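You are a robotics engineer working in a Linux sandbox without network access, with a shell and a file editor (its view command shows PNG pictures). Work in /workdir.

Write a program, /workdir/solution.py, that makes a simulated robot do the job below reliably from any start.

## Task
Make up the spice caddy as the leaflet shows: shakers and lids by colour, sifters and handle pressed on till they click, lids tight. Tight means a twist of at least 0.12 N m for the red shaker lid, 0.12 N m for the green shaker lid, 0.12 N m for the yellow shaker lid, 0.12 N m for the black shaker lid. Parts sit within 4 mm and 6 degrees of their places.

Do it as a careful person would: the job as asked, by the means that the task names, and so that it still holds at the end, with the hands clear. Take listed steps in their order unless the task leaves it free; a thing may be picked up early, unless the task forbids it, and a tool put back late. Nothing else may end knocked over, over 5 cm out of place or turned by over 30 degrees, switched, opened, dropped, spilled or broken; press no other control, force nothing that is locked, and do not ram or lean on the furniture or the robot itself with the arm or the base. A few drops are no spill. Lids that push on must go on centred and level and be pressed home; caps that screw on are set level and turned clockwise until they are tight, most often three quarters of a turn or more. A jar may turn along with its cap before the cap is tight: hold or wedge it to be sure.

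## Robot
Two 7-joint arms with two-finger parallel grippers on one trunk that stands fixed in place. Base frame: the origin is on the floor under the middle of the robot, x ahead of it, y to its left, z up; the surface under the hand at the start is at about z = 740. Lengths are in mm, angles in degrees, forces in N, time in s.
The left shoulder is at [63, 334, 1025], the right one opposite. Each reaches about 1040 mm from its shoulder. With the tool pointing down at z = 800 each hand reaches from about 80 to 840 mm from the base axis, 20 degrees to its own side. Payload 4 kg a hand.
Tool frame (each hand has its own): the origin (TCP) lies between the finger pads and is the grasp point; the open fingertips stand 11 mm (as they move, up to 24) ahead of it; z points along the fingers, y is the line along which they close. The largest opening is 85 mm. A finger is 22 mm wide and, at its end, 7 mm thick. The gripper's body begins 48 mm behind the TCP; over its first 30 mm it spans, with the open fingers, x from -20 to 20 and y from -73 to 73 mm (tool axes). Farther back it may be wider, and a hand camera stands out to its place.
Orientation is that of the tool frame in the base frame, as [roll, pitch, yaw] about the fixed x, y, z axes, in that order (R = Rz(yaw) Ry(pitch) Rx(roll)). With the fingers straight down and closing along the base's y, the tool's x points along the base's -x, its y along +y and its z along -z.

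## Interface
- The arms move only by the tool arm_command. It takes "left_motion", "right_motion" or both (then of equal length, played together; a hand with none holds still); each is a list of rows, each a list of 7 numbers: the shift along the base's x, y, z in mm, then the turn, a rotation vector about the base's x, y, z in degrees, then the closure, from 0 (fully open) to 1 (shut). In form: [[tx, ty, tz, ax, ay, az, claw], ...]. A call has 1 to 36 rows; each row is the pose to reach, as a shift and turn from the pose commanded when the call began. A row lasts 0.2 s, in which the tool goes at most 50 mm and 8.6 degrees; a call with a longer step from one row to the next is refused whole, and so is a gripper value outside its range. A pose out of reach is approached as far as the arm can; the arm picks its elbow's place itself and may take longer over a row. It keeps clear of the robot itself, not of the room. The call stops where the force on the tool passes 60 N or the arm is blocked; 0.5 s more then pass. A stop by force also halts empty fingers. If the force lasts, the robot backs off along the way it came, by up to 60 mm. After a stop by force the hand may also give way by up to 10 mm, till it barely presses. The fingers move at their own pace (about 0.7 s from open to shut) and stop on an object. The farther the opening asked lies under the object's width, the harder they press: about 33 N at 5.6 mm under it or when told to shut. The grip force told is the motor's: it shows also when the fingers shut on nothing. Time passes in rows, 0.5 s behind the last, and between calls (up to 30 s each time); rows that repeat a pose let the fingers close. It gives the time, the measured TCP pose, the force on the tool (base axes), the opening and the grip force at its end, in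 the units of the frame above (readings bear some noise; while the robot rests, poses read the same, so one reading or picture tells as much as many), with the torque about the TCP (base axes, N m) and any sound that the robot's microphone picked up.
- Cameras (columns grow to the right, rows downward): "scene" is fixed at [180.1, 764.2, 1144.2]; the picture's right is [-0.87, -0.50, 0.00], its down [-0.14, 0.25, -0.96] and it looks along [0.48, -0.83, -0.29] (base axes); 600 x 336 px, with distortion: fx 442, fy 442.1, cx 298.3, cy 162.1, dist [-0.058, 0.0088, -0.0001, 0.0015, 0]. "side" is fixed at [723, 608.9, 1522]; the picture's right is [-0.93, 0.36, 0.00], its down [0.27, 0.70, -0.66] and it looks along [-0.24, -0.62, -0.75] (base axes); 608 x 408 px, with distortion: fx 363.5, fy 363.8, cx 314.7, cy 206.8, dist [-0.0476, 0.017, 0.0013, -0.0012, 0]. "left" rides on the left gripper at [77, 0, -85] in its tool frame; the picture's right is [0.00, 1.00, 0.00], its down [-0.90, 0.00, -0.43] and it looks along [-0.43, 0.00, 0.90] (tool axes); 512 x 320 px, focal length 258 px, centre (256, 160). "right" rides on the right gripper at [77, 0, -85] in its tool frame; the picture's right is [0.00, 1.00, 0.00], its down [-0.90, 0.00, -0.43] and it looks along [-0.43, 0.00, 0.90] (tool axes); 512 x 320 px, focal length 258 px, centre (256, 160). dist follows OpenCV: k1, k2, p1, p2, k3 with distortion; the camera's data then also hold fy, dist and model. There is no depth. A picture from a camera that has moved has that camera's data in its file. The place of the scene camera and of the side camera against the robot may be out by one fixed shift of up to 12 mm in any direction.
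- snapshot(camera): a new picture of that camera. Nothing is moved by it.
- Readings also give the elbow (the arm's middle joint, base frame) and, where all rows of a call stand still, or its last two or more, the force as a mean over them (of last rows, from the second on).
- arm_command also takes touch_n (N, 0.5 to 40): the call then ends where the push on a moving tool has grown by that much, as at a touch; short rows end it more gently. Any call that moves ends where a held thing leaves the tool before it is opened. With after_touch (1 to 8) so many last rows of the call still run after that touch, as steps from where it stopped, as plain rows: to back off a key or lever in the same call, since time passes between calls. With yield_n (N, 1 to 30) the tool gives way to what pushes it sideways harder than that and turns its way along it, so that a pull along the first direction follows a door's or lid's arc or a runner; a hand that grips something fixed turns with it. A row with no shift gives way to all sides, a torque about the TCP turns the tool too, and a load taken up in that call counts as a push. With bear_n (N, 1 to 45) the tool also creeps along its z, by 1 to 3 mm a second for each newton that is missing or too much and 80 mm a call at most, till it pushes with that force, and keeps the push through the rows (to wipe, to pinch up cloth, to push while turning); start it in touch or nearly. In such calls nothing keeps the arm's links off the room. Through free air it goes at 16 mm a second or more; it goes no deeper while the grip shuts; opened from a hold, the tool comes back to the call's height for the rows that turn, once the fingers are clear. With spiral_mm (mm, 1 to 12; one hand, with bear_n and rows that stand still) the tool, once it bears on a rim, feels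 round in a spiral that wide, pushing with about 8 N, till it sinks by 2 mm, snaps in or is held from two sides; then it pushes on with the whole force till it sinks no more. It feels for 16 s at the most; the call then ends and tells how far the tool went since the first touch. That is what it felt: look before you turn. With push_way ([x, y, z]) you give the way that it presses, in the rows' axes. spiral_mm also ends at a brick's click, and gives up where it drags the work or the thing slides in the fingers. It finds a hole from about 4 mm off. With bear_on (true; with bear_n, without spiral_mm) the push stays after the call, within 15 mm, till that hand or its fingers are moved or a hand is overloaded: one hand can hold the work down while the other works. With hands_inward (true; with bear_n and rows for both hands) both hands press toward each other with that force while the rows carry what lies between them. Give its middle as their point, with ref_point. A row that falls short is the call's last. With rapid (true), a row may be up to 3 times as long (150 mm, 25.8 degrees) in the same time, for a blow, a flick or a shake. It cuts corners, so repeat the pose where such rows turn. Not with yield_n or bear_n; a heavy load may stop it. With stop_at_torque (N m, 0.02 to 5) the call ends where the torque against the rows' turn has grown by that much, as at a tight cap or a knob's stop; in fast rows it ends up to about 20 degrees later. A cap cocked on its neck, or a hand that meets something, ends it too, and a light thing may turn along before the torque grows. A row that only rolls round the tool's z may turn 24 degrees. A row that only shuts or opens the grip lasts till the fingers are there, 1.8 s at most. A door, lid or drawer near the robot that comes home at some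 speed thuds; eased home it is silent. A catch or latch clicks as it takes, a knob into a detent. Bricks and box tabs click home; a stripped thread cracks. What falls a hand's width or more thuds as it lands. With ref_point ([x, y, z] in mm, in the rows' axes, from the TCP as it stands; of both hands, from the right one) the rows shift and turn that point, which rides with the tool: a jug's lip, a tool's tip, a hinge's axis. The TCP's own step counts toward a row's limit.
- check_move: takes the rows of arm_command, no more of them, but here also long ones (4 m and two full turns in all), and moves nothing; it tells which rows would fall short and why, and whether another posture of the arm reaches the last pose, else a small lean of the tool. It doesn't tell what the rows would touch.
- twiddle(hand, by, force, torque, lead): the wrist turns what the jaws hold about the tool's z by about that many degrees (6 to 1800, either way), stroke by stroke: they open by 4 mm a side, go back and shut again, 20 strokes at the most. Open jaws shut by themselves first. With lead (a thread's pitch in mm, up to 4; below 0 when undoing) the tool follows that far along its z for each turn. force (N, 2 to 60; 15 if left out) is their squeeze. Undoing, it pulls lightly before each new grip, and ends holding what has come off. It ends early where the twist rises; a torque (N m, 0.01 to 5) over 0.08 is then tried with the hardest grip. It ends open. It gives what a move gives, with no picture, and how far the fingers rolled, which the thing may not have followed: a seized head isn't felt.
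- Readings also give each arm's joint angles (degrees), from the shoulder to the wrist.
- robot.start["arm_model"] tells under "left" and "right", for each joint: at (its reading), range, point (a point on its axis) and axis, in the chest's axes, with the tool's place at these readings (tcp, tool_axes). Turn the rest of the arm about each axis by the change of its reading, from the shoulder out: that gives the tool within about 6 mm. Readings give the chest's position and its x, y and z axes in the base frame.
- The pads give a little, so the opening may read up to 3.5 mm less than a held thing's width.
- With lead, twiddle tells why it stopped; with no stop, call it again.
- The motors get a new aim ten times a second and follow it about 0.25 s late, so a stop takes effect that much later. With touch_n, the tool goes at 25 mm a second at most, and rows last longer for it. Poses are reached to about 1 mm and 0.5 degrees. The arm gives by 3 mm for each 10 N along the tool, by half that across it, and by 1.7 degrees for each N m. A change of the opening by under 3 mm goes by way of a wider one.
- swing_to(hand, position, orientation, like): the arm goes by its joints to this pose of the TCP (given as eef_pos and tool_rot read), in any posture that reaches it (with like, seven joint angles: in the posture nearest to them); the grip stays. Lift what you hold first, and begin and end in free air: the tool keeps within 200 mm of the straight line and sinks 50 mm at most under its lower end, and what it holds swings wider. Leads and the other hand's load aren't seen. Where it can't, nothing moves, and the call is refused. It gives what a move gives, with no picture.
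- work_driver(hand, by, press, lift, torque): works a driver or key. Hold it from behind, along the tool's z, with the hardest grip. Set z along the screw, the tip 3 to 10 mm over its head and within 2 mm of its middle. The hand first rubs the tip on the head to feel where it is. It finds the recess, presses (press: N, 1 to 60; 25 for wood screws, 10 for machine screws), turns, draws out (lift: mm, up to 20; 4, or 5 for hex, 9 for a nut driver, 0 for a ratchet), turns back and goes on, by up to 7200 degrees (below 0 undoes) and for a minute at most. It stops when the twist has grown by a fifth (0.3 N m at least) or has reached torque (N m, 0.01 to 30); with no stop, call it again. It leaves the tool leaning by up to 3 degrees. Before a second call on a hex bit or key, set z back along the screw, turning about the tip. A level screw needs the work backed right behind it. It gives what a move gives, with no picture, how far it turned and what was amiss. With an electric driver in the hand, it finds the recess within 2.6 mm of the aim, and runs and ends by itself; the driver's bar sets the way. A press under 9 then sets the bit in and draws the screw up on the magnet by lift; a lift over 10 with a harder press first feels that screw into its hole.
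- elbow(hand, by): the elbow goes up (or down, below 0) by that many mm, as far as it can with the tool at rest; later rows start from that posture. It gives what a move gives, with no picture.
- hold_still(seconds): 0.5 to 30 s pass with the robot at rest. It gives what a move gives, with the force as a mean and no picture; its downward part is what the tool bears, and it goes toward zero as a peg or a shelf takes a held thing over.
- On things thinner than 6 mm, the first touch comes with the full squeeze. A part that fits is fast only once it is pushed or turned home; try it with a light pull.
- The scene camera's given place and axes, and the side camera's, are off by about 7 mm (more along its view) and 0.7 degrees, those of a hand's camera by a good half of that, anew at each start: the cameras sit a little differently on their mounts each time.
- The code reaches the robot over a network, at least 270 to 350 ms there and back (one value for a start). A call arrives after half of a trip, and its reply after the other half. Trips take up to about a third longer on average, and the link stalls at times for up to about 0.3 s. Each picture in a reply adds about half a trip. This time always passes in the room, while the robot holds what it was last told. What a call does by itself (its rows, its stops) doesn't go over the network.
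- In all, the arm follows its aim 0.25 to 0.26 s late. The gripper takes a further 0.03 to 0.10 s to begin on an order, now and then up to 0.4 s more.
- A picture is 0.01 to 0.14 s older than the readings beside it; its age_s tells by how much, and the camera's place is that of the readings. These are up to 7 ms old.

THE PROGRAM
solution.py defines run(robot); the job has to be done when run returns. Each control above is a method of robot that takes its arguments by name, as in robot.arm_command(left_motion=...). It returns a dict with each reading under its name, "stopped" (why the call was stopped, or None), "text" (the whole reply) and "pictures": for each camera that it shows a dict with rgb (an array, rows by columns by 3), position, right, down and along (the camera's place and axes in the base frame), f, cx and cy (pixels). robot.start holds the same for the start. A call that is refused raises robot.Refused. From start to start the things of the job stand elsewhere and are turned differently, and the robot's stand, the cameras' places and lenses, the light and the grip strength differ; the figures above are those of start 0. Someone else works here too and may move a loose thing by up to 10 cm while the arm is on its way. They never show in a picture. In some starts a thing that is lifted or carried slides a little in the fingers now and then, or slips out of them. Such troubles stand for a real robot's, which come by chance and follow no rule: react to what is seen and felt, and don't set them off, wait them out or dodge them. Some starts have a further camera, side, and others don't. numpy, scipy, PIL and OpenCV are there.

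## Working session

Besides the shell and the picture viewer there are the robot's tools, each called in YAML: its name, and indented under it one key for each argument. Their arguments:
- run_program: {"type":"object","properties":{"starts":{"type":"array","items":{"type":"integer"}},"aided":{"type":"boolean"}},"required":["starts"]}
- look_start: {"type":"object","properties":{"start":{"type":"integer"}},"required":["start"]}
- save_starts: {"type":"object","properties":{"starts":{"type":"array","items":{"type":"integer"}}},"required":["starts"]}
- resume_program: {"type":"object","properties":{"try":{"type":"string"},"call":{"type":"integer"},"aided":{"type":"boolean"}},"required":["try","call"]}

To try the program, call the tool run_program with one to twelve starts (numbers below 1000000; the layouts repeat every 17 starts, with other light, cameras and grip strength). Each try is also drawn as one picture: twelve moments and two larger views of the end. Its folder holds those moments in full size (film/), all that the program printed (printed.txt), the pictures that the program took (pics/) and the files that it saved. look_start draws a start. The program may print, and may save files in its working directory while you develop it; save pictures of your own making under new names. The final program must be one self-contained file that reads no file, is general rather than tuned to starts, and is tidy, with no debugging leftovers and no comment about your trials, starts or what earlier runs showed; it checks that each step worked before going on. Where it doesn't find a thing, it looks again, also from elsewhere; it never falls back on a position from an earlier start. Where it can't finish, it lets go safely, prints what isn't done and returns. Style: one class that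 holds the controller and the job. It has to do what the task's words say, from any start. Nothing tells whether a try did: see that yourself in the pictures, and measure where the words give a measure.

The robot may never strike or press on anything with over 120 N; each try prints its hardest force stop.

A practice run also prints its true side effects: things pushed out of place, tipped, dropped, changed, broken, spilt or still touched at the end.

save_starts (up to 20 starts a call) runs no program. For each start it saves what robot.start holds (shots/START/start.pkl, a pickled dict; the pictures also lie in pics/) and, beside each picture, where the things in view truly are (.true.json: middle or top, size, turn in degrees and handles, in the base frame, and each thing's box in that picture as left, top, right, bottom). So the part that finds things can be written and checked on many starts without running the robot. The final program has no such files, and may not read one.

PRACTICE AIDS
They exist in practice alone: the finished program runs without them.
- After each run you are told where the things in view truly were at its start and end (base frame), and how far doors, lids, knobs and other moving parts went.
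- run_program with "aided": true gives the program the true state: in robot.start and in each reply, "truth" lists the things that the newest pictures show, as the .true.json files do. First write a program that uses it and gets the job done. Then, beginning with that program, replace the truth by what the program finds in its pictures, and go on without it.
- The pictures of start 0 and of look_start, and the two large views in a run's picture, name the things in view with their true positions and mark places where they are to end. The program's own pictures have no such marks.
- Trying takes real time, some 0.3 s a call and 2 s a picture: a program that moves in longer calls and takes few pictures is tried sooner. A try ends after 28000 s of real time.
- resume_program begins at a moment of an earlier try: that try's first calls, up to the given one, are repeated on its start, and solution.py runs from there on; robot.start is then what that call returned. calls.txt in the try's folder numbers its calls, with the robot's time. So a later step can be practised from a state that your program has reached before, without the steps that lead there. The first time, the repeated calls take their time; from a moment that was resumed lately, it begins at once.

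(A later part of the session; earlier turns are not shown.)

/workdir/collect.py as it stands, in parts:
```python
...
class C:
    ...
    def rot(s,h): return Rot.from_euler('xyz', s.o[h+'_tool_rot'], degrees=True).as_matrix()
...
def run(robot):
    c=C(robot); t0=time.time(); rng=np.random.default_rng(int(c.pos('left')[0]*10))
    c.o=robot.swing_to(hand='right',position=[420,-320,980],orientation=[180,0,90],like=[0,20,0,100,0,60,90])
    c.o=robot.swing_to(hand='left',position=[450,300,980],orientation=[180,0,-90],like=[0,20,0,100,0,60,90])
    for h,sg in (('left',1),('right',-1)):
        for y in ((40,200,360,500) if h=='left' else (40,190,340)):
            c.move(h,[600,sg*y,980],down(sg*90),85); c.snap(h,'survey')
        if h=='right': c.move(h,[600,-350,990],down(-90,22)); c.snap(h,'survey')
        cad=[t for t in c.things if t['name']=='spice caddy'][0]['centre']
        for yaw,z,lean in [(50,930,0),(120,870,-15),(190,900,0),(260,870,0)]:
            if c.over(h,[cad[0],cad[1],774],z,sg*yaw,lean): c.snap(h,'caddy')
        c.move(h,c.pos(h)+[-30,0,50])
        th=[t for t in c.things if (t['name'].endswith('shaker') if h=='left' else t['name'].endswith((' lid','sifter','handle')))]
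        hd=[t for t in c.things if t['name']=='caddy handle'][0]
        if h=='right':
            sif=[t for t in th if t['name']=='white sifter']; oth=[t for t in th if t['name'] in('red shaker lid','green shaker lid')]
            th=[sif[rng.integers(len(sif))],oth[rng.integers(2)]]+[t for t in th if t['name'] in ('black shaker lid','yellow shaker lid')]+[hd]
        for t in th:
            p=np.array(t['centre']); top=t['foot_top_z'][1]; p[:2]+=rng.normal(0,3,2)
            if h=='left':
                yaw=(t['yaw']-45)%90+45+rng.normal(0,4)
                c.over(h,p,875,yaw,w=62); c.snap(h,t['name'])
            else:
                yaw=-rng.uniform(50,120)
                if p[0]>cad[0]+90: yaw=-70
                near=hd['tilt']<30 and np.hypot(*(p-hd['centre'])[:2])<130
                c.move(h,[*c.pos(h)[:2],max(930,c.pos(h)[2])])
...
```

run_program:
  starts: [18,19,20,22,25,26,28,30,32,33]
  aided: true

```text
start 18: the program ran to its end; ended at 121 s after 69 calls; force stops 0; side effects: none; picture: runs/007_start18/film.png
truly, at the start (base frame, mm): spice caddy middle [602.0, -40.0, 757.0], turned 84.0 degrees; paprika shaker middle [645.0, 149.0, 788.0], turned -85.0 degrees; oregano shaker middle [569.0, 264.0, 788.0], turned -75.0 degrees; garlic shaker middle [567.0, 171.0, 788.0], turned -18.0 degrees; pepper shaker middle [735.0, 357.0, 784.0], turned -136.0 degrees; white sifter middle [570.0, -214.0, 749.0], turned 144.0 degrees; red shaker lid middle [635.0, -352.0, 756.0], turned 90.0 degrees; white sifter middle [456.0, -317.0, 745.0], turned 12.0 degrees; green shaker lid middle [635.0, -232.0, 756.0], turned 90.0 degrees; white sifter middle [572.0, -359.0, 749.0], turned 140.0 degrees; yellow shaker lid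 middle [650.0, -430.0, 756.0], turned -92.0 degrees; white sifter middle [538.0, -446.0, 749.0], turned 176.0 degrees; black shaker lid middle [635.0, -292.0, 756.0], turned 90.0 degrees; caddy handle middle [595.0, -465.0, 819.0], turned 90.0 degrees; lid tray middle [595.0, -350.0, 754.0], turned -90.0 degrees; shaker tray middle [595.0, 195.0, 746.0], turned -88.0 degrees
truly, at the end (base frame, mm): spice caddy middle [602.0, -40.0, 757.0], turned 84.0 degrees; paprika shaker middle [645.0, 149.0, 788.0], turned -85.0 degrees; oregano shaker middle [569.0, 264.0, 788.0], turned -75.0 degrees; garlic shaker middle [567.0, 171.0, 788.0], turned -18.0 degrees; pepper shaker middle [735.0, 357.0, 784.0], turned -136.0 degrees; white sifter middle [570.0, -214.0, 749.0], turned 144.0 degrees; red shaker lid middle [635.0, -352.0, 756.0], turned 90.0 degrees; white sifter middle [456.0, -317.0, 745.0], turned 12.0 degrees; green shaker lid middle [635.0, -232.0, 756.0], turned 90.0 degrees; white sifter middle [572.0, -359.0, 749.0], turned 140.0 degrees; yellow shaker lid middle [650.0, -430.0, 756.0], turned -92.0 degrees; white sifter middle [538.0, -446.0, 749.0], turned 176.0 degrees; black shaker lid middle [635.0, -292.0, 756.0], turned 90.0 degrees; caddy handle middle [595.0, -465.0, 819.0], turned 90.0 degrees; lid tray middle [595.0, -350.0, 754.0], turned -90.0 degrees; shaker tray middle [595.0, 195.0, 746.0], turned -88.0 degrees
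done 26 98.38499808311462

start 19: the program ran to its end; ended at 118 s after 71 calls; force stops 0; side effects: none; picture: runs/007_start19/film.png
truly, at the start (base frame, mm): spice caddy middle [654.0, 76.0, 757.0], turned -90.0 degrees; paprika shaker middle [691.0, 294.0, 788.0], turned -119.0 degrees; oregano shaker middle [608.0, 402.0, 788.0], turned -89.0 degrees; garlic shaker middle [482.0, 306.0, 784.0], turned 125.0 degrees; pepper shaker middle [672.0, 429.0, 788.0], turned 103.0 degrees; white sifter middle [502.0, -56.0, 745.0], turned -99.0 degrees; red shaker lid middle [688.0, -208.0, 756.0], turned 91.0 degrees; white sifter middle [522.0, -147.0, 745.0], turned -136.0 degrees; green shaker lid middle [710.0, -78.0, 756.0], turned 143.0 degrees; white sifter middle [533.0, -227.0, 745.0], turned 115.0 degrees; yellow shaker lid middle [710.0, -316.0, 756.0], turned -121.0 degrees; white sifter middle [604.0, -266.0, 749.0], turned 91.0 degrees; black shaker lid middle [688.0, -148.0, 756.0], turned 91.0 degrees; caddy handle middle [608.0, -393.0, 758.0], turned 69.0 degrees; lid tray middle [648.0, -206.0, 754.0], turned -89.0 degrees; shaker tray middle [659.0, 358.0, 746.0], turned -85.0 degrees
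truly, at the end (base frame, mm): spice caddy middle [654.0, 76.0, 757.0], turned -90.0 degrees; paprika shaker middle [691.0, 294.0, 788.0], turned -119.0 degrees; oregano shaker middle [608.0, 402.0, 788.0], turned -89.0 degrees; garlic shaker middle [482.0, 306.0, 784.0], turned 125.0 degrees; pepper shaker middle [672.0, 429.0, 788.0], turned 103.0 degrees; white sifter middle [502.0, -56.0, 745.0], turned -99.0 degrees; red shaker lid middle [688.0, -208.0, 756.0], turned 91.0 degrees; white sifter middle [522.0, -147.0, 745.0], turned -136.0 degrees; green shaker lid middle [710.0, -78.0, 756.0], turned 143.0 degrees; white sifter middle [533.0, -227.0, 745.0], turned 115.0 degrees; yellow shaker lid middle [710.0, -316.0, 756.0], turned -121.0 degrees; white sifter middle [604.0, -266.0, 749.0], turned 91.0 degrees; black shaker lid middle [688.0, -148.0, 756.0], turned 91.0 degrees; caddy handle middle [608.0, -393.0, 758.0], turned 69.0 degrees; lid tray middle [648.0, -206.0, 754.0], turned -89.0 degrees; shaker tray middle [659.0, 358.0, 746.0], turned -85.0 degrees
done 26 96.85039687156677

start 20: the program ran to its end; ended at 117 s after 71 calls; force stops 0; side effects: none; picture: runs/007_start20/film.png
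truly, at the start (base frame, mm): spice caddy middle [705.0, 5.0, 757.0], turned -74.0 degrees; paprika shaker middle [761.0, 204.0, 788.0], turned -84.0 degrees; oregano shaker middle [660.0, 294.0, 788.0], turned -91.0 degrees; garlic shaker middle [663.0, 215.0, 788.0], turned -105.0 degrees; pepper shaker middle [767.0, 277.0, 788.0], turned -145.0 degrees; white sifter middle [530.0, -165.0, 745.0], turned -108.0 degrees; red shaker lid middle [735.0, -302.0, 756.0], turned 90.0 degrees; white sifter middle [672.0, -209.0, 749.0], turned -91.0 degrees; green shaker lid middle [735.0, -182.0, 756.0], turned 90.0 degrees; white sifter middle [650.0, -300.0, 749.0], turned 90.0 degrees; yellow shaker lid middle [735.0, -362.0, 756.0], turned 90.0 degrees; white sifter middle [569.0, -354.0, 745.0], turned -5.0 degrees; black shaker lid middle [735.0, -242.0, 756.0], turned 90.0 degrees; caddy handle middle [708.0, -443.0, 757.0], turned 93.0 degrees; lid tray middle [695.0, -300.0, 754.0], turned -90.0 degrees; shaker tray middle [711.0, 249.0, 746.0], turned -87.0 degrees
truly, at the end (base frame, mm): spice caddy middle [705.0, 5.0, 757.0], turned -74.0 degrees; paprika shaker middle [761.0, 204.0, 788.0], turned -84.0 degrees; oregano shaker middle [660.0, 294.0, 788.0], turned -91.0 degrees; garlic shaker middle [663.0, 215.0, 788.0], turned -105.0 degrees; pepper shaker middle [767.0, 277.0, 788.0], turned -145.0 degrees; white sifter middle [530.0, -165.0, 745.0], turned -108.0 degrees; red shaker lid middle [735.0, -302.0, 756.0], turned 90.0 degrees; white sifter middle [672.0, -209.0, 749.0], turned -91.0 degrees; green shaker lid middle [735.0, -182.0, 756.0], turned 90.0 degrees; white sifter middle [650.0, -300.0, 749.0], turned 90.0 degrees; yellow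 shaker lid middle [735.0, -362.0, 756.0], turned 90.0 degrees; white sifter middle [569.0, -354.0, 745.0], turned -5.0 degrees; black shaker lid middle [735.0, -242.0, 756.0], turned 90.0 degrees; caddy handle middle [708.0, -443.0, 757.0], turned 93.0 degrees; lid tray middle [695.0, -300.0, 754.0], turned -90.0 degrees; shaker tray middle [711.0, 249.0, 746.0], turned -87.0 degrees
done 26 93.0258891582489

start 22: the program ran to its end; ended at 117 s after 68 calls; force stops 0; side effects: none; picture: runs/007_start22/film.png
truly, at the start (base frame, mm): spice caddy middle [690.0, 122.0, 757.0], turned 72.0 degrees; paprika shaker middle [770.0, 346.0, 788.0], turned -76.0 degrees; oregano shaker middle [532.0, 429.0, 784.0], turned 26.0 degrees; garlic shaker middle [553.0, 334.0, 784.0], turned -49.0 degrees; pepper shaker middle [750.0, 438.0, 788.0], turned -132.0 degrees; white sifter middle [573.0, -34.0, 745.0], turned -23.0 degrees; red shaker lid middle [732.0, -194.0, 756.0], turned 90.0 degrees; white sifter middle [671.0, -114.0, 749.0], turned -159.0 degrees; green shaker lid middle [732.0, -74.0, 756.0], turned 90.0 degrees; white sifter middle [546.0, -163.0, 745.0], turned 98.0 degrees; yellow shaker lid middle [732.0, -254.0, 756.0], turned 90.0 degrees; white sifter middle [571.0, -262.0, 745.0], turned -150.0 degrees; black shaker lid middle [732.0, -134.0, 756.0], turned 90.0 degrees; caddy handle middle [692.0, -307.0, 819.0], turned 90.0 degrees; lid tray middle [692.0, -192.0, 754.0], turned -90.0 degrees; shaker tray middle [722.0, 374.0, 746.0], turned -96.0 degrees
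truly, at the end (base frame, mm): spice caddy middle [690.0, 122.0, 757.0], turned 72.0 degrees; paprika shaker middle [770.0, 346.0, 788.0], turned -76.0 degrees; oregano shaker middle [532.0, 429.0, 784.0], turned 26.0 degrees; garlic shaker middle [553.0, 334.0, 784.0], turned -49.0 degrees; pepper shaker middle [750.0, 438.0, 788.0], turned -132.0 degrees; white sifter middle [573.0, -34.0, 745.0], turned -23.0 degrees; red shaker lid middle [732.0, -194.0, 756.0], turned 90.0 degrees; white sifter middle [671.0, -114.0, 749.0], turned -159.0 degrees; green shaker lid middle [732.0, -74.0, 756.0], turned 90.0 degrees; white sifter middle [546.0, -163.0, 745.0], turned 98.0 degrees; yellow shaker lid middle [732.0, -254.0, 756.0], turned 90.0 degrees; white sifter middle [571.0, -262.0, 745.0], turned -150.0 degrees; black shaker lid middle [732.0, -134.0, 756.0], turned 90.0 degrees; caddy handle middle [692.0, -307.0, 819.0], turned 90.0 degrees; lid tray middle [692.0, -192.0, 754.0], turned -90.0 degrees; shaker tray middle [722.0, 374.0, 746.0], turned -96.0 degrees
done 26 93.53897356987

start 25: the program ran to its end; ended at 107 s after 67 calls; force stops 0; side effects: none; picture: runs/007_start25/film.png
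truly, at the start (base frame, mm): spice caddy middle [596.0, 157.0, 757.0], turned -90.0 degrees; paprika shaker middle [619.0, 432.0, 788.0], turned -136.0 degrees; oregano shaker middle [532.0, 529.0, 784.0], turned 81.0 degrees; garlic shaker middle [572.0, 347.0, 788.0], turned 138.0 degrees; pepper shaker middle [742.0, 497.0, 784.0], turned 140.0 degrees; white sifter middle [550.0, -30.0, 749.0], turned 90.0 degrees; red shaker lid middle [635.0, -152.0, 756.0], turned 90.0 degrees; white sifter middle [550.0, -90.0, 749.0], turned 90.0 degrees; green shaker lid middle [635.0, -32.0, 756.0], turned 90.0 degrees; white sifter middle [550.0, -150.0, 749.0], turned 90.0 degrees; yellow shaker lid middle [635.0, -212.0, 756.0], turned 90.0 degrees; white sifter middle [463.0, -227.0, 745.0], turned -95.0 degrees; black shaker lid middle [721.0, -110.0, 752.0], turned 138.0 degrees; caddy handle middle [595.0, -265.0, 819.0], turned 90.0 degrees; lid tray middle [595.0, -150.0, 754.0], turned -90.0 degrees; shaker tray middle [595.0, 400.0, 746.0], turned -90.0 degrees
truly, at the end (base frame, mm): spice caddy middle [596.0, 157.0, 757.0], turned -90.0 degrees; paprika shaker middle [619.0, 432.0, 788.0], turned -136.0 degrees; oregano shaker middle [532.0, 529.0, 784.0], turned 81.0 degrees; garlic shaker middle [572.0, 347.0, 788.0], turned 138.0 degrees; pepper shaker middle [742.0, 497.0, 784.0], turned 140.0 degrees; white sifter middle [550.0, -30.0, 749.0], turned 90.0 degrees; red shaker lid middle [635.0, -152.0, 756.0], turned 90.0 degrees; white sifter middle [550.0, -90.0, 749.0], turned 90.0 degrees; green shaker lid middle [635.0, -32.0, 756.0], turned 90.0 degrees; white sifter middle [550.0, -150.0, 749.0], turned 90.0 degrees; yellow shaker lid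 middle [635.0, -212.0, 756.0], turned 90.0 degrees; white sifter middle [463.0, -227.0, 745.0], turned -95.0 degrees; black shaker lid middle [721.0, -110.0, 752.0], turned 138.0 degrees; caddy handle middle [595.0, -265.0, 819.0], turned 90.0 degrees; shaker tray middle [595.0, 400.0, 746.0], turned -90.0 degrees; lid tray middle [595.0, -150.0, 754.0], turned -90.0 degrees
done 26 85.95657873153687

start 26: the program ran to its end; ended at 108 s after 68 calls; force stops 0; side effects: none; picture: runs/007_start26/film.png
truly, at the start (base frame, mm): spice caddy middle [647.0, 29.0, 757.0], turned -94.0 degrees; paprika shaker middle [692.0, 262.0, 788.0], turned 101.0 degrees; oregano shaker middle [618.0, 327.0, 788.0], turned -76.0 degrees; garlic shaker middle [597.0, 252.0, 788.0], turned -88.0 degrees; pepper shaker middle [811.0, 291.0, 784.0], turned -139.0 degrees; white sifter middle [469.0, -91.0, 745.0], turned 61.0 degrees; red shaker lid middle [685.0, -252.0, 756.0], turned 90.0 degrees; white sifter middle [502.0, -170.0, 745.0], turned 128.0 degrees; green shaker lid middle [685.0, -132.0, 756.0], turned 90.0 degrees; white sifter middle [529.0, -246.0, 745.0], turned -136.0 degrees; yellow shaker lid middle [685.0, -312.0, 756.0], turned 90.0 degrees; white sifter middle [600.0, -310.0, 749.0], turned 90.0 degrees; black shaker lid middle [685.0, -192.0, 756.0], turned 90.0 degrees; caddy handle middle [645.0, -365.0, 819.0], turned 90.0 degrees; lid tray middle [645.0, -250.0, 754.0], turned -90.0 degrees; shaker tray middle [645.0, 300.0, 746.0], turned -90.0 degrees
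truly, at the end (base frame, mm): spice caddy middle [647.0, 29.0, 757.0], turned -94.0 degrees; paprika shaker middle [692.0, 262.0, 788.0], turned 101.0 degrees; oregano shaker middle [618.0, 327.0, 788.0], turned -76.0 degrees; garlic shaker middle [597.0, 252.0, 788.0], turned -88.0 degrees; pepper shaker middle [811.0, 291.0, 784.0], turned -139.0 degrees; white sifter middle [469.0, -91.0, 745.0], turned 61.0 degrees; red shaker lid middle [685.0, -252.0, 756.0], turned 90.0 degrees; white sifter middle [502.0, -170.0, 745.0], turned 128.0 degrees; green shaker lid middle [685.0, -132.0, 756.0], turned 90.0 degrees; white sifter middle [529.0, -246.0, 745.0], turned -136.0 degrees; yellow shaker lid middle [685.0, -312.0, 756.0], turned 90.0 degrees; white sifter middle [600.0, -310.0, 749.0], turned 90.0 degrees; black shaker lid middle [685.0, -192.0, 756.0], turned 90.0 degrees; caddy handle middle [645.0, -365.0, 819.0], turned 90.0 degrees; lid tray middle [645.0, -250.0, 754.0], turned -90.0 degrees; shaker tray middle [645.0, 300.0, 746.0], turned -90.0 degrees
done 26 87.21914720535278

start 28: the program ran to its end; ended at 112 s after 68 calls; force stops 0; side effects: none; picture: runs/007_start28/film.png
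truly, at the start (base frame, mm): spice caddy middle [604.0, 162.0, 757.0], turned -69.0 degrees; paprika shaker middle [643.0, 352.0, 788.0], turned -87.0 degrees; oregano shaker middle [432.0, 392.0, 784.0], turned -75.0 degrees; garlic shaker middle [570.0, 370.0, 788.0], turned 3.0 degrees; pepper shaker middle [643.0, 448.0, 788.0], turned -92.0 degrees; white sifter middle [442.0, -51.0, 745.0], turned 166.0 degrees; red shaker lid middle [654.0, -158.0, 756.0], turned 95.0 degrees; white sifter middle [564.0, -104.0, 749.0], turned 95.0 degrees; green shaker lid middle [643.0, -39.0, 756.0], turned 95.0 degrees; white sifter middle [569.0, -164.0, 749.0], turned 95.0 degrees; yellow shaker lid middle [660.0, -218.0, 756.0], turned 95.0 degrees; white sifter middle [460.0, -181.0, 745.0], turned 103.0 degrees; black shaker lid middle [649.0, -98.0, 756.0], turned 95.0 degrees; caddy handle middle [625.0, -274.0, 819.0], turned 95.0 degrees; shaker tray middle [595.0, 400.0, 746.0], turned -90.0 degrees; lid tray middle [614.0, -160.0, 754.0], turned -85.0 degrees
truly, at the end (base frame, mm): spice caddy middle [604.0, 162.0, 757.0], turned -69.0 degrees; paprika shaker middle [643.0, 352.0, 788.0], turned -87.0 degrees; oregano shaker middle [432.0, 392.0, 784.0], turned -75.0 degrees; garlic shaker middle [570.0, 370.0, 788.0], turned 3.0 degrees; pepper shaker middle [643.0, 448.0, 788.0], turned -92.0 degrees; white sifter middle [442.0, -51.0, 745.0], turned 166.0 degrees; red shaker lid middle [654.0, -158.0, 756.0], turned 95.0 degrees; white sifter middle [564.0, -104.0, 749.0], turned 95.0 degrees; green shaker lid middle [643.0, -39.0, 756.0], turned 95.0 degrees; white sifter middle [569.0, -164.0, 749.0], turned 95.0 degrees; yellow shaker lid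 middle [660.0, -218.0, 756.0], turned 95.0 degrees; white sifter middle [460.0, -181.0, 745.0], turned 103.0 degrees; black shaker lid middle [649.0, -98.0, 756.0], turned 95.0 degrees; caddy handle middle [625.0, -274.0, 819.0], turned 95.0 degrees; shaker tray middle [595.0, 400.0, 746.0], turned -90.0 degrees; lid tray middle [614.0, -160.0, 754.0], turned -85.0 degrees
done 26 82.55177688598633

start 30: the program ran to its end; ended at 121 s after 71 calls; force stops 0; side effects: none; picture: runs/007_start30/film.png
truly, at the start (base frame, mm): spice caddy middle [643.0, -16.0, 757.0], turned -7.0 degrees; paprika shaker middle [688.0, 172.0, 788.0], turned -93.0 degrees; oregano shaker middle [558.0, 403.0, 784.0], turned -28.0 degrees; garlic shaker middle [570.0, 180.0, 788.0], turned 165.0 degrees; pepper shaker middle [698.0, 267.0, 788.0], turned -98.0 degrees; white sifter middle [503.0, -166.0, 745.0], turned 107.0 degrees; red shaker lid middle [697.0, -315.0, 756.0], turned 86.0 degrees; white sifter middle [506.0, -248.0, 745.0], turned -91.0 degrees; green shaker lid middle [724.0, -191.0, 756.0], turned 8.0 degrees; white sifter middle [496.0, -358.0, 745.0], turned 55.0 degrees; yellow shaker lid middle [713.0, -413.0, 756.0], turned 171.0 degrees; white sifter middle [598.0, -391.0, 749.0], turned 174.0 degrees; black shaker lid middle [701.0, -255.0, 756.0], turned 86.0 degrees; caddy handle middle [606.0, -520.0, 756.0], turned -18.0 degrees; lid tray middle [657.0, -310.0, 754.0], turned -94.0 degrees; shaker tray middle [645.0, 224.0, 746.0], turned -96.0 degrees
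truly, at the end (base frame, mm): spice caddy middle [643.0, -16.0, 757.0], turned -7.0 degrees; paprika shaker middle [688.0, 172.0, 788.0], turned -93.0 degrees; oregano shaker middle [558.0, 403.0, 784.0], turned -28.0 degrees; garlic shaker middle [570.0, 180.0, 788.0], turned 165.0 degrees; pepper shaker middle [698.0, 267.0, 788.0], turned -98.0 degrees; white sifter middle [503.0, -166.0, 745.0], turned 107.0 degrees; red shaker lid middle [697.0, -315.0, 756.0], turned 86.0 degrees; white sifter middle [506.0, -248.0, 745.0], turned -91.0 degrees; green shaker lid middle [724.0, -191.0, 756.0], turned 8.0 degrees; white sifter middle [496.0, -358.0, 745.0], turned 55.0 degrees; yellow shaker lid middle [713.0, -413.0, 756.0], turned 171.0 degrees; white sifter middle [598.0, -391.0, 749.0], turned 174.0 degrees; black shaker lid middle [701.0, -255.0, 756.0], turned 86.0 degrees; caddy handle middle [606.0, -520.0, 756.0], turned -18.0 degrees; lid tray middle [657.0, -310.0, 754.0], turned -94.0 degrees; shaker tray middle [645.0, 224.0, 746.0], turned -96.0 degrees
done 26 94.85508298873901

start 32: the program ran to its end; ended at 108 s after 68 calls; force stops 0; side effects: none; picture: runs/007_start32/film.png
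truly, at the start (base frame, mm): spice caddy middle [604.0, 10.0, 757.0], turned -99.0 degrees; paprika shaker middle [640.0, 207.0, 788.0], turned 56.0 degrees; oregano shaker middle [473.0, 248.0, 784.0], turned -35.0 degrees; garlic shaker middle [555.0, 209.0, 788.0], turned -89.0 degrees; pepper shaker middle [655.0, 322.0, 788.0], turned -63.0 degrees; white sifter middle [550.0, -180.0, 749.0], turned 90.0 degrees; red shaker lid middle [635.0, -302.0, 756.0], turned 90.0 degrees; white sifter middle [550.0, -240.0, 749.0], turned 90.0 degrees; green shaker lid middle [663.0, -225.0, 756.0], turned -96.0 degrees; white sifter middle [550.0, -300.0, 749.0], turned 90.0 degrees; yellow shaker lid middle [658.0, -389.0, 756.0], turned -120.0 degrees; white sifter middle [561.0, -355.0, 749.0], turned -99.0 degrees; black shaker lid middle [756.0, -243.0, 752.0], turned -46.0 degrees; caddy handle middle [595.0, -415.0, 819.0], turned 90.0 degrees; lid tray middle [595.0, -300.0, 754.0], turned -90.0 degrees; shaker tray middle [604.0, 256.0, 746.0], turned -91.0 degrees
truly, at the end (base frame, mm): spice caddy middle [604.0, 10.0, 757.0], turned -99.0 degrees; paprika shaker middle [640.0, 207.0, 788.0], turned 56.0 degrees; oregano shaker middle [473.0, 248.0, 784.0], turned -35.0 degrees; garlic shaker middle [555.0, 209.0, 788.0], turned -89.0 degrees; pepper shaker middle [655.0, 322.0, 788.0], turned -63.0 degrees; white sifter middle [550.0, -180.0, 749.0], turned 90.0 degrees; red shaker lid middle [635.0, -302.0, 756.0], turned 90.0 degrees; white sifter middle [550.0, -240.0, 749.0], turned 90.0 degrees; green shaker lid middle [663.0, -225.0, 756.0], turned -96.0 degrees; white sifter middle [550.0, -300.0, 749.0], turned 90.0 degrees; yellow shaker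 lid middle [658.0, -389.0, 756.0], turned -120.0 degrees; white sifter middle [561.0, -355.0, 749.0], turned -99.0 degrees; black shaker lid middle [756.0, -243.0, 752.0], turned -46.0 degrees; caddy handle middle [595.0, -415.0, 819.0], turned 90.0 degrees; lid tray middle [595.0, -300.0, 754.0], turned -90.0 degrees; shaker tray middle [604.0, 256.0, 746.0], turned -91.0 degrees
done 26 79.67060399055481

start 33: the program ran to its end; ended at 122 s after 71 calls; force stops 0; side effects: none; picture: runs/007_start33/film.png
truly, at the start (base frame, mm): spice caddy middle [571.0, 108.0, 757.0], turned 140.0 degrees; paprika shaker middle [660.0, 283.0, 788.0], turned 2.0 degrees; oregano shaker middle [548.0, 371.0, 788.0], turned -92.0 degrees; garlic shaker middle [547.0, 302.0, 788.0], turned -88.0 degrees; pepper shaker middle [629.0, 367.0, 788.0], turned -65.0 degrees; white sifter middle [550.0, -80.0, 749.0], turned 90.0 degrees; red shaker lid middle [635.0, -202.0, 756.0], turned 90.0 degrees; white sifter middle [550.0, -140.0, 749.0], turned 90.0 degrees; green shaker lid middle [623.0, -75.0, 756.0], turned 27.0 degrees; white sifter middle [550.0, -200.0, 749.0], turned 90.0 degrees; yellow shaker lid middle [635.0, -262.0, 756.0], turned 90.0 degrees; white sifter middle [550.0, -260.0, 749.0], turned 90.0 degrees; black shaker lid middle [739.0, -162.0, 752.0], turned 75.0 degrees; caddy handle middle [567.0, -344.0, 762.0], turned 25.0 degrees; lid tray middle [595.0, -200.0, 754.0], turned -90.0 degrees; shaker tray middle [595.0, 350.0, 746.0], turned -90.0 degrees
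truly, at the end (base frame, mm): spice caddy middle [571.0, 108.0, 757.0], turned 140.0 degrees; paprika shaker middle [660.0, 283.0, 788.0], turned 2.0 degrees; oregano shaker middle [548.0, 371.0, 788.0], turned -92.0 degrees; garlic shaker middle [547.0, 302.0, 788.0], turned -88.0 degrees; pepper shaker middle [629.0, 367.0, 788.0], turned -65.0 degrees; white sifter middle [550.0, -80.0, 749.0], turned 90.0 degrees; red shaker lid middle [635.0, -202.0, 756.0], turned 90.0 degrees; white sifter middle [550.0, -140.0, 749.0], turned 90.0 degrees; green shaker lid middle [623.0, -75.0, 756.0], turned 27.0 degrees; white sifter middle [550.0, -200.0, 749.0], turned 90.0 degrees; yellow shaker lid middle [635.0, -262.0, 756.0], turned 90.0 degrees; white sifter middle [550.0, -260.0, 749.0], turned 90.0 degrees; black shaker lid middle [739.0, -162.0, 752.0], turned 75.0 degrees; caddy handle middle [567.0, -344.0, 762.0], turned 25.0 degrees; lid tray middle [595.0, -200.0, 754.0], turned -90.0 degrees; shaker tray middle [595.0, 350.0, 746.0], turned -90.0 degrees
done 26 98.128573179245
```

```bash
cd /workdir; python3 - <<'E'
import pickle,cv2,numpy as np
d=pickle.load(open('runs/006_start24/data.pkl','rb'))
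V=d['views']; ims=[]
for v in V[:25]:
    im=cv2.resize(v['rgb'],None,fx=.75,fy=.75,interpolation=cv2.INTER_AREA)[...,::-1].copy(); cv2.putText(im,v['tag'],(3,12),0,.45,(255,255,0)); ims.append(im)
cv2.imwrite('v/a.png',np.vstack([np.hstack(ims[i:i+5]) for i in range(0,25,5)]))
E
```

```text
(no output)
```

View /workdir/v/a.png

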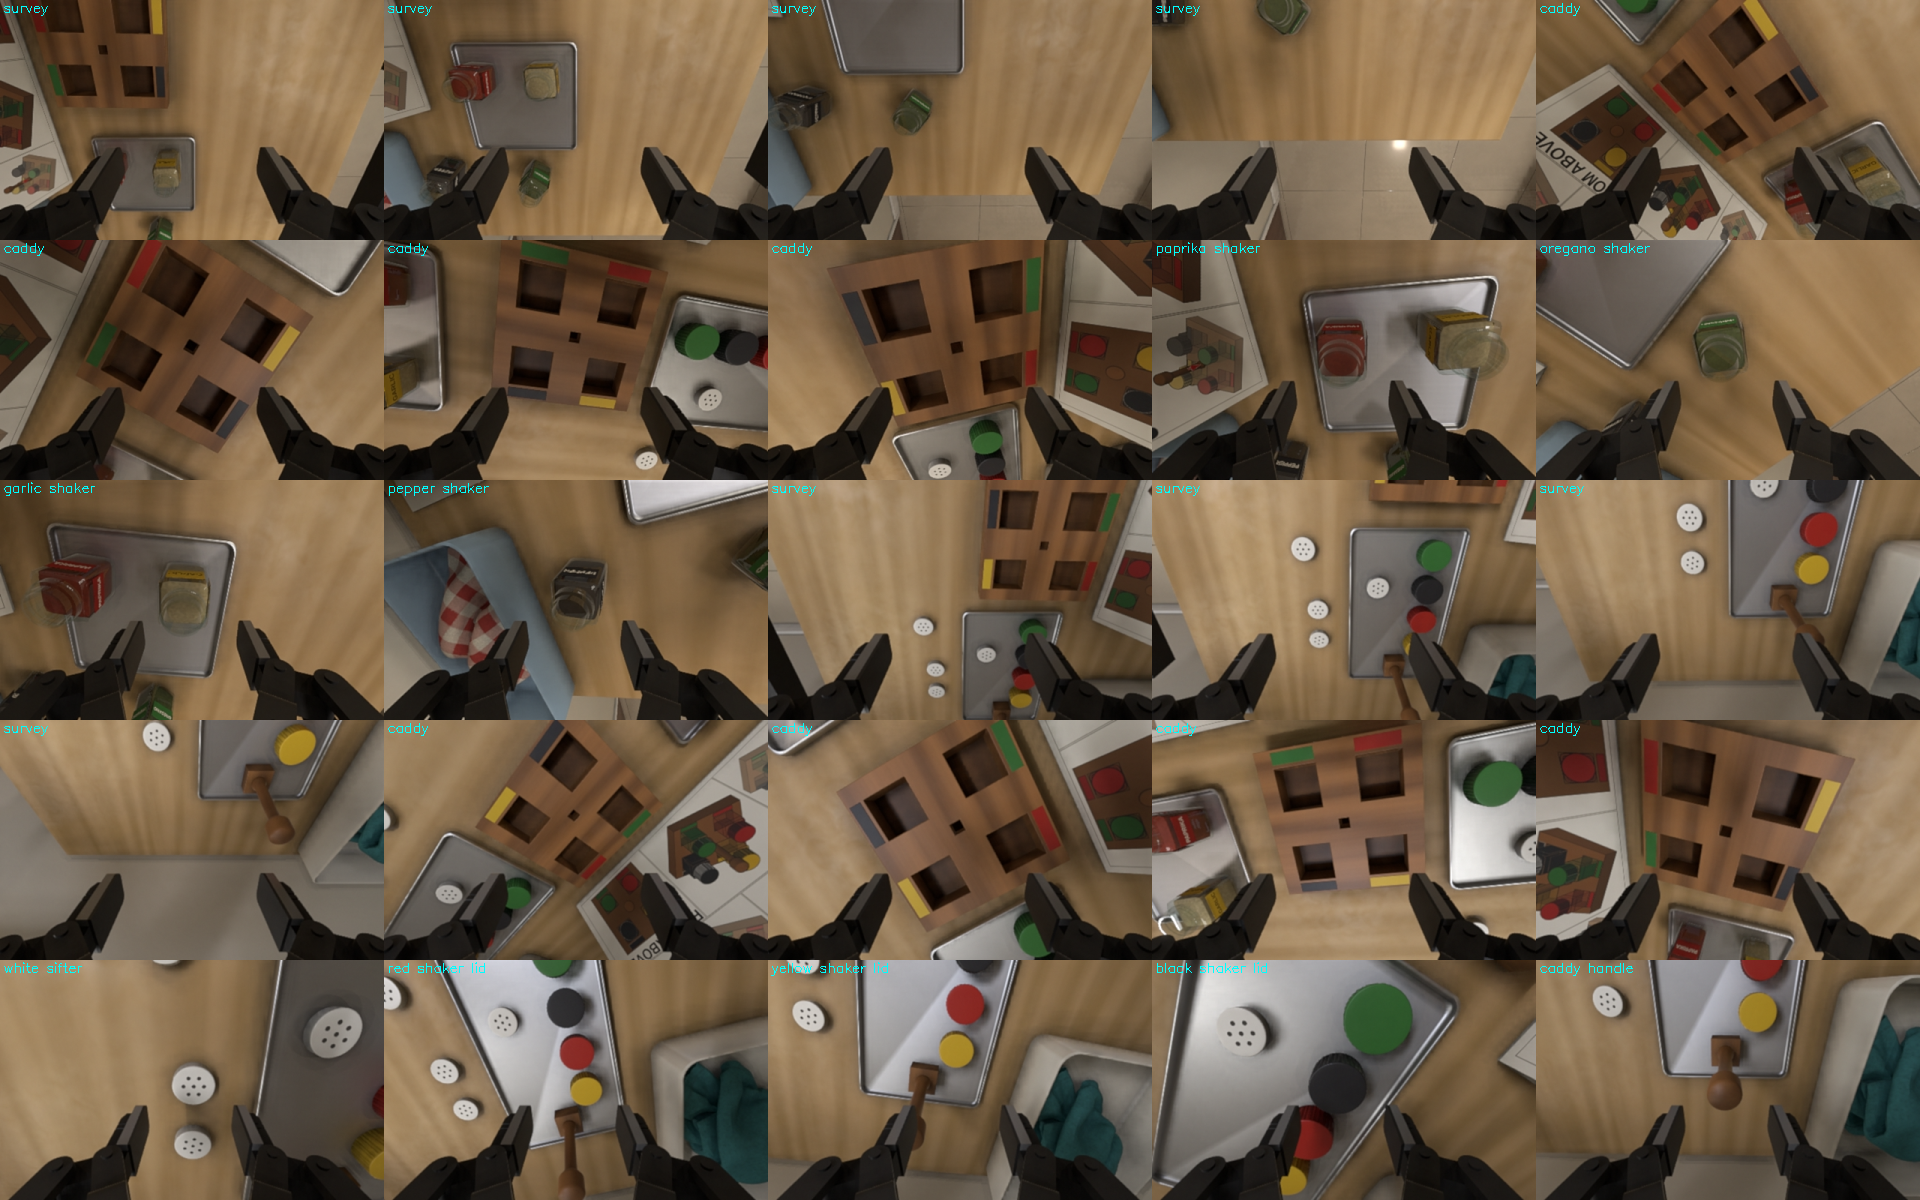

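```bash
cd /workdir; mkdir -p data; for d in runs/00[67]_start*; do cp $d/data.pkl data/${d##*start}.pkl; done; cat > vis0.py <<'E'
import numpy as np, cv2, pickle, glob
from types import SimpleNamespace as NS
from scipy.spatial.transform import Rotation as Rot
UP=np.array([0,0,1.])
def unit(v): v=np.asarray(v,float); return v/np.linalg.norm(v,axis=-1,keepdims=True)
def turn(axis,deg): return Rot.from_rotvec(unit(axis)*deg,degrees=True).as_matrix()
def load(s):
    d=pickle.load(open(f'data/{s}.pkl','rb'))
    V=[]
    for p in d['views']:
        v=NS(**p); v.axes0=np.stack([p['right'],p['down'],p['along']],1); v.pos0=p['position']; v.img=cv2.GaussianBlur(p['rgb'].astype(np.float32),(0,0),.7); V.append(v)
        v.pos,v.axes=v.pos0,v.axes0
        m=np.ones(p['rgb'].shape[:2],np.uint8)
        w=v.opening/2; tip=11+57*(np.sqrt(1-((w-5)/57)**2)-.753)
        for sg in (-1,1):
            for (x,y0,y1,z0,z1) in [(14,w-3,w+16,tip+3,tip-40),(22,w-4,w+36,tip-30,-60)]:
                B=np.array([[a*x,sg*b,c] for a in (-1,1) for b in (y0,y1) for c in (z0,z1)])
                uv=project(v,v.tcp+B@v.rot.T); cv2.fillConvexPoly(m,cv2.convexHull(uv.astype(np.int32)),0)
        v.clear=m
    return V,d['things']
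def project(v,X):
    c=(X-v.pos)@v.axes
    return c[...,:2]/np.maximum(c[...,2:],1)*v.f+[v.cx,v.cy]
def setcal(v,c):
    v.pos=v.pos0+v.axes0@c[:3]; v.axes=v.axes0@Rot.from_rotvec(c[3:6],degrees=True).as_matrix()
def sample(img,uv,interp=cv2.INTER_LINEAR):
    uv=uv.astype(np.float32); return cv2.remap(img,uv[...,0],uv[...,1],interp)
def rectangle(cx,cy,hx,hy,n):
    t=((np.arange(n)+.5)/n*2-1)*.88; o=np.ones(n)
    P=np.concatenate([np.stack(a,1) for a in [(t*hx,-hy*o),(hx*o,t*hy),(-t*hx,hy*o),(-hx*o,-t*hy)]])+[cx,cy]
    T=np.repeat([[1,0],[0,1],[-1,0],[0,-1]],n,0)
    return np.pad(P,((0,0),(0,1))),np.pad(T,((0,0),(0,1))).astype(float)
def fit(views,outline,x0,spread,reaches):
    x=np.array(x0,float); spread=np.array(spread,float)
    for reach in reaches:
        J,D,W=[],[],[]
        offs=np.arange(-reach-1,reach+1.01,.5)
        for v in views:
            P,T=outline(v,x); uv=project(v,P); t=unit(project(v,P+T*.1)-uv); n=np.stack([-t[:,1],t[:,0]],1)
            line=uv[:,None]+offs[:,None]*n[:,None]
            ok=sample(v.clear,line,cv2.INTER_NEAREST).min(1)>0
            prof=sum(sample(v.img,line+k*t[:,None]) for k in (-1,0,1))/3
            g=np.linalg.norm(prof[:,2:]-prof[:,:-2],axis=2); o=offs[1:-1]
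            pk=(g[:,1:-1]>=g[:,2:])&(g[:,1:-1]>g[:,:-2])
            k=np.argmax(pk*np.sqrt(g[:,1:-1])*np.exp(-.7*(o[1:-1]/reach)**2),1)+1; i=np.arange(len(k))
            a,b,c=g[i,k-1],g[i,k],g[i,k+1]
            d=o[k]+.25*np.clip((a-c)/np.minimum(a-2*b+c,-1e-6),-2,2)
            w=pk[i,k-1]*np.clip((b-2)/8,0,1)
            cols=[]
            for j in range(len(x)):
                e=np.zeros(len(x)); e[j]=.05; cols.append(((project(v,outline(v,x+e)[0])-uv)*n).sum(1)/.05)
            J.append(np.stack(cols,1)[ok]); D.append(d[ok]); W.append(w[ok])
        J,D,W=np.concatenate(J),np.concatenate(D),np.concatenate(W); dx=np.zeros(len(x))
        for s in (.6,.3,.2,.2):
            w=W/(1+((D-J@dx)/max(s*reach,.35))**2)
            dx=np.linalg.solve(J.T@(J*w[:,None])+np.diag(spread**-2.),J.T@(w*D)+(x0-x)/spread**2)
        x+=dx
    r=D-J@dx
    return x,(W*(abs(r)<1)).mean(),np.median(abs(r[W>.5]))
E
python3 - <<'E'
from vis0 import *
def caddy(dm):
    po,ph,mo,mw,ml,hh,oh=dm
    parts=[rectangle(0,0,oh,oh,16),rectangle(0,0,hh,hh,3)]
    for a in (-1,1):
        for b in (-1,1): parts+=[rectangle(a*po,b*po,ph,ph,8),rectangle(a*mo,b*po,mw,ml,6)]
    return [np.concatenate(z) for z in zip(*parts)]
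for s in sorted(int(f[5:-4]) for f in glob.glob('data/*.pkl')):
    V,T=load(s); t=[t for t in T if t['name']=='spice caddy'][0]
    for h in ('left','right'):
        vs=[v for v in V if v.hand==h and v.tag=='caddy']
        def outline(v,x):
            setcal(v,x[3:9]); P,Tn=caddy(x[9:16]); R=turn(UP,x[2]); return P@R.T+[x[0],x[1],774],Tn@R.T
        x0=[*t['centre'][:2],t['yaw']+90,0,0,0,0,0,0,46,24.3,81,6.5,24.3,6.3,90]
        x,q,r=fit(vs,outline,x0,[9,9,3,4,4,4,.5,.5,.5]+[.001]*7,[12,10,7,5,3])
        x,q,r=fit(vs,outline,x,[9,9,3,4,4,4,.5,.5,.5]+[.001]+[1]*6,[3,2,2,1.5])
        print(s,h[0],len(vs),(x[:3]-x0[:3]).round(2),x[3:9].round(2),x[9:].round(2),round(q,2),round(r,2))
E
```

```text
17 l 4 [ 0.67 -0.82  0.13] [-2.17  2.1  -0.32  0.13 -0.12  0.13] [46.   24.14 80.58  6.59 24.05  6.19 89.63] 0.95 0.17
17 r 4 [-1.08 -0.45  0.16] [ 0.06 -1.24  1.2  -0.32 -0.26  0.35] [46.   24.29 80.59  6.62 24.08  6.29 89.7 ] 0.95 0.13
18 l 4 [-0.18  0.76 -0.64] [ 1.07 -3.44 -2.38 -0.13  0.06 -0.22] [46.   24.07 80.65  6.5  23.97  6.03 89.74] 0.94 0.16
18 r 4 [ 1.25  1.33 -0.65] [ 2.66 -0.05 -3.25  0.36  0.51  0.11] [46.   24.08 80.69  6.52 24.01  6.05 89.85] 0.96 0.15
19 l 4 [-0.06  1.12 -0.07] [ 2.11 -0.92 -6.57 -0.04  0.68 -0.01] [46.   24.26 80.6   6.62 24.1   6.29 89.78] 0.95 0.14
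19 r 4 [ 1.82 -0.31 -0.31] [ 0.84  2.76  6.17  0.    0.56 -0.3 ] [46.   24.22 80.65  6.64 24.1   6.22 89.79] 0.93 0.15
20 l 4 [ 0.5   0.98 -0.2 ] [ 0.04  0.81 -3.5   0.34 -0.03  0.04] [46.   24.09 80.61  6.61 24.07  6.1  89.68] 0.92 0.16
20 r 4 [ 0.76 -0.55 -0.  ] [  1.3    0.46 -12.81  -0.59   0.38  -0.33] [46.   24.15 80.53  6.62 24.07  6.16 89.8 ] 0.94 0.17
21 l 4 [-1.58 -0.01 -0.51] [-1.85 -3.16 -7.01  0.11  0.12  0.06] [46.   24.22 80.62  6.63 24.06  6.27 89.72] 0.96 0.13
21 r 4 [-0.3   1.68 -0.5 ] [-0.4   2.19  5.59 -0.1  -0.09  0.62] [46.   24.21 80.59  6.62 24.08  6.21 89.76] 0.95 0.15
22 l 4 [ 0.44  1.16 -0.91] [3.93 0.82 1.68 0.11 0.14 0.35] [46.   24.18 80.71  6.54 24.04  6.2  89.8 ] 0.96 0.13
22 r 4 [ 0.67 -0.56 -0.47] [ 3.2  -2.62 -5.22 -0.01  0.56  0.27] [46.   24.33 80.73  6.61 24.08  6.35 89.82] 0.95 0.12
24 l 4 [ 0.33 -0.45 -0.15] [ 1.43  3.42 -3.43 -0.04 -0.08  0.08] [46.   24.17 80.68  6.53 24.    6.2  89.69] 0.94 0.14
24 r 4 [-1.14  0.42  0.11] [ 0.55  0.7  -2.46  0.17  0.36 -0.22] [46.   24.11 80.67  6.53 24.01  6.08 89.78] 0.94 0.15
25 l 4 [-0.74  0.03  0.29] [-4.04 -6.59  2.83 -0.05 -0.12  0.16] [46.   24.32 80.63  6.66 24.12  6.32 89.76] 0.95 0.17
25 r 4 [-0.01  1.08  0.24] [-0.57  0.07 -0.45 -0.31 -0.15 -0.3 ] [46.   24.09 80.61  6.59 24.06  6.11 89.82] 0.9 0.17
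26 l 4 [-1.05  0.85  0.4 ] [-2.83  4.49  2.13 -0.12  0.57  0.31] [46.   24.22 80.59  6.63 24.11  6.21 89.75] 0.95 0.14
26 r 4 [ 0.77  0.95 -0.28] [1.31 2.38 4.08 0.03 0.15 0.4 ] [46.   24.25 80.65  6.6  24.16  6.23 89.83] 0.94 0.17
28 l 4 [ 0.31  1.29 -0.41] [-0.95  3.62  3.44  0.23 -0.06  0.17] [46.   24.26 80.58  6.6  24.08  6.24 89.66] 0.96 0.15
28 r 4 [ 0.96 -0.49  0.19] [ 0.72  5.44  0.39  0.27  0.48 -0.33] [46.   24.19 80.67  6.59 24.09  6.18 89.86] 0.95 0.14
30 l 4 [ 0.99 -0.05 -0.51] [ 2.28  1.13  7.08  0.53 -0.36  0.57] [46.   24.31 80.47  6.58 24.1   6.34 89.76] 0.96 0.16
30 r 4 [-0.98 -0.47  0.18] [ 1.11  3.36  3.55 -0.12  0.08 -0.36] [46.   24.16 80.64  6.52 24.02  6.12 89.95] 0.93 0.16
32 l 4 [-0.97  0.49 -0.69] [ 2.71 -4.34 -8.01 -0.06  0.17  0.83] [46.   24.27 80.58  6.63 24.13  6.27 89.81] 0.93 0.16
32 r 4 [ 1.03  1.28 -0.07] [ 1.42 -1.   -1.81 -0.34  0.32  0.43] [46.   24.25 80.6   6.64 24.13  6.22 89.81] 0.94 0.15
33 l 4 [-1.39 -0.22 -0.38] [ 0.64 -2.67  1.53  0.06  0.34 -0.66] [46.   24.29 80.7   6.55 24.12  6.28 89.66] 0.95 0.13
33 r 4 [-0.58  1.86 -0.55] [ 1.45 -0.89 -3.37  0.14  0.33 -0.12] [46.   24.09 80.72  6.54 24.06  6.03 89.74] 0.95 0.14
```

```bash
cd /workdir; cat >> vis0.py <<'E'
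def caddy_lines():
    parts=[rectangle(0,0,89.8,89.8,16),rectangle(0,0,6.2,6.2,3)]
    for a in (-1,1):
        for b in (-1,1): parts+=[rectangle(a*46,b*46,24.2,24.2,8),rectangle(a*80.6,b*46,6.55,24.05,6)]
    return [np.concatenate(z) for z in zip(*parts)]
CP,CT=caddy_lines()
E
python3 - <<'E'
from vis0 import *
cal={}
for s in sorted(int(f[5:-4]) for f in glob.glob('data/*.pkl')):
    V,T=load(s); t=[t for t in T if t['name']=='spice caddy'][0]
    for h in ('left','right'):
        vs=[v for v in V if v.hand==h and v.tag=='caddy']
        def outline(v,x):
            setcal(v,x[3:9]); v.f=257.5+x[9]; R=turn(UP,x[2]); return CP@R.T+[x[0],x[1],774+x[10]],CT@R.T
        x0=[*t['centre'][:2],t['yaw']+90,0,0,0,0,0,0,0,0]
        x,q,r=fit(vs,outline,x0,[9,9,3,4,4,4,.5,.5,.5,.001,.001],[12,10,7,5,3,2,1.5])
        y,q,r2=fit(vs,outline,x,[9,9,3,4,4,4,.5,.5,.5,5,5],[3,2,1.5])
        cal[s,h]=x[3:9]
        per=[]
        for v in vs:
            outline(v,x)
            z=fit([v],lambda v,z:(CP@turn(UP,z[2]).T+[z[0],z[1],774+z[3]],CT@turn(UP,z[2]).T),[*x[:3],0],[5,5,5,5],[3,2,1.5])[0]; per.append(z-[*x[:3],0])
        print(s,h[0],round(r,3),round(r2,3),'df,dz',y[9:].round(1),'camz',x[5].round(1),y[5].round(1),'max per-view',np.abs(per).max(0).round(2))
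pickle.dump(cal,open('cal.pkl','wb'))
E
```

```text
17 l 0.194 0.189 df,dz [0.2 0.1] camz -0.5 -0.7 max per-view [0.14 0.05 0.03 0.31]
17 r 0.154 0.154 df,dz [-0.3  0.2] camz 1.2 1.2 max per-view [0.1  0.13 0.04 0.23]
18 l 0.192 0.18 df,dz [0.6 0.7] camz -2.5 -3.6 max per-view [0.05 0.1  0.02 0.31]
18 r 0.188 0.183 df,dz [0.7 0.8] camz -3.2 -4.5 max per-view [0.06 0.14 0.03 0.2 ]
19 l 0.149 0.152 df,dz [0.6 0. ] camz -6.5 -7.1 max per-view [0.07 0.03 0.02 0.19]
19 r 0.16 0.156 df,dz [-0.5  0.5] camz 6.2 6.1 max per-view [0.11 0.08 0.02 0.25]
20 l 0.18 0.181 df,dz [ 1.  -0.2] camz -3.6 -4.2 max per-view [0.06 0.04 0.03 0.06]
20 r 0.186 0.165 df,dz [-0.3 -1.4] camz -12.8 -11.4 max per-view [0.14 0.1  0.05 0.17]
21 l 0.133 0.127 df,dz [ 0.9 -0. ] camz -7.0 -7.7 max per-view [0.11 0.12 0.01 0.21]
21 r 0.155 0.153 df,dz [-0.4 -0.5] camz 5.6 6.4 max per-view [0.21 0.02 0.02 0.19]
22 l 0.14 0.138 df,dz [-0.4 -0.2] camz 1.7 2.2 max per-view [0.07 0.06 0.02 0.22]
22 r 0.153 0.138 df,dz [ 0.3 -1.5] camz -5.0 -3.8 max per-view [0.08 0.07 0.02 0.33]
24 l 0.145 0.131 df,dz [ 1.2 -1. ] camz -3.5 -3.5 max per-view [0.06 0.11 0.02 0.23]
24 r 0.163 0.159 df,dz [-1.1 -0.2] camz -2.5 -1.5 max per-view [0.2  0.09 0.02 0.51]
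25 l 0.207 0.16 df,dz [1.4 1.9] camz 3.0 0.1 max per-view [0.13 0.17 0.03 0.09]
25 r 0.183 0.176 df,dz [-0.4  1.3] camz -0.5 -1.4 max per-view [0.14 0.17 0.02 0.23]
26 l 0.145 0.15 df,dz [-0.7 -0.7] camz 2.1 3.4 max per-view [0.08 0.1  0.04 0.26]
26 r 0.185 0.169 df,dz [1.6 1. ] camz 4.2 2.0 max per-view [0.06 0.14 0.02 0.34]
28 l 0.161 0.158 df,dz [0.  0.3] camz 3.4 3.1 max per-view [0.08 0.08 0.04 0.19]
28 r 0.144 0.14 df,dz [-0.7  0.3] camz 0.5 0.7 max per-view [0.16 0.05 0.03 0.11]
30 l 0.196 0.188 df,dz [ 1.2 -0. ] camz 7.0 6.2 max per-view [0.07 0.12 0.02 0.2 ]
30 r 0.177 0.168 df,dz [-0.6  0. ] camz 3.6 4.0 max per-view [0.1  0.14 0.02 0.22]
32 l 0.166 0.154 df,dz [0.3 0.6] camz -7.9 -8.7 max per-view [0.08 0.15 0.02 0.06]
32 r 0.156 0.143 df,dz [1.  0.5] camz -1.7 -3.0 max per-view [0.03 0.06 0.02 0.18]
33 l 0.165 0.166 df,dz [0.3 0.3] camz 1.6 1.1 max per-view [0.07 0.02 0.02 0.14]
33 r 0.171 0.174 df,dz [-0.7  0.2] camz -3.4 -3.0 max per-view [0.12 0.11 0.01 0.27]
```

```bash
cd /workdir; cat >> vis0.py <<'E'
def loadc(s):
    V,T=load(s); cal=pickle.load(open('cal.pkl','rb'))
    for v in V: setcal(v,cal[s,v.hand])
    return V,T
STARTS=sorted(int(f[5:-4]) for f in glob.glob('data/*.pkl'))
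E
python3 - <<'E'
from vis0 import *
best=[]
for s in STARTS:
    V,T=loadc(s)
    for v in V:
        if v.hand!='left': continue
        for t in T:
            if not t['name'].endswith('shaker'): continue
            c=np.array([*t['centre'][:2],t['foot_top_z'][0]])
            for k in range(4):
                R=turn(UP,t['yaw']+90*k); P=c+np.array([[23,a,b] for a in (-28,28) for b in (0,92)])@R.T
                uv=project(v,P)
                if sample(v.clear,uv[None],cv2.INTER_NEAREST).min()==0: continue
                d=v.pos-(c+R[:,0]*23+[0,0,40]); best.append((d@R[:,0]/(d@d),t['name'],v,c,R))
best.sort(key=lambda b:-b[0]); ims=[]
for n in ['garlic','paprika','oregano','pepper']:
  for q,name,v,c,R in [b for b in best if b[1].startswith(n)][:2]:
    a=np.arange(-30,30,.25); b=np.arange(100,-10,-.25)
    im=sample(v.rgb,project(v,c+np.stack(np.broadcast_arrays(23,a[None],b[:,None]),-1)@R.T),cv2.INTER_CUBIC)
    im=((im/255)**.7*255).astype(np.uint8)
    for z in range(0,100,10): cv2.line(im,(0,(100-z)*4),(25,(100-z)*4),(0,255,255)); cv2.putText(im,str(z),(0,(100-z)*4),0,.35,(255,255,0))
    for y in (-20,0,20): cv2.line(im,((y+30)*4,420),((y+30)*4,440),(0,255,255))
    ims.append(im)
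row=np.hstack(ims)
ims=[]
for s in (19,30,33):
    V,T=loadc(s); t=[t for t in T if t['name']=='caddy handle'][0]; v=[v for v in V if v.tag=='caddy handle'][0]
    ang={19:131,30:77,33:115}[s]; R=turn(UP,ang); a=np.arange(-80,80,.25); b=np.arange(-25,25,.25)
    im=sample(v.rgb,project(v,np.array(t['centre'])+np.stack(np.broadcast_arrays(-a[None],b[:,None],0),-1)@R.T),cv2.INTER_CUBIC)
    for x in range(-80,80,10): cv2.line(im,((x+80)*4,0),((x+80)*4,12),(0,255,255)); cv2.putText(im,str(x),((x+80)*4,22),0,.35,(255,255,0))
    ims.append(im)
cv2.imwrite('v/a.png',np.vstack([row,np.hstack(ims)])[...,::-1])
E
```

```text
(no output)
```

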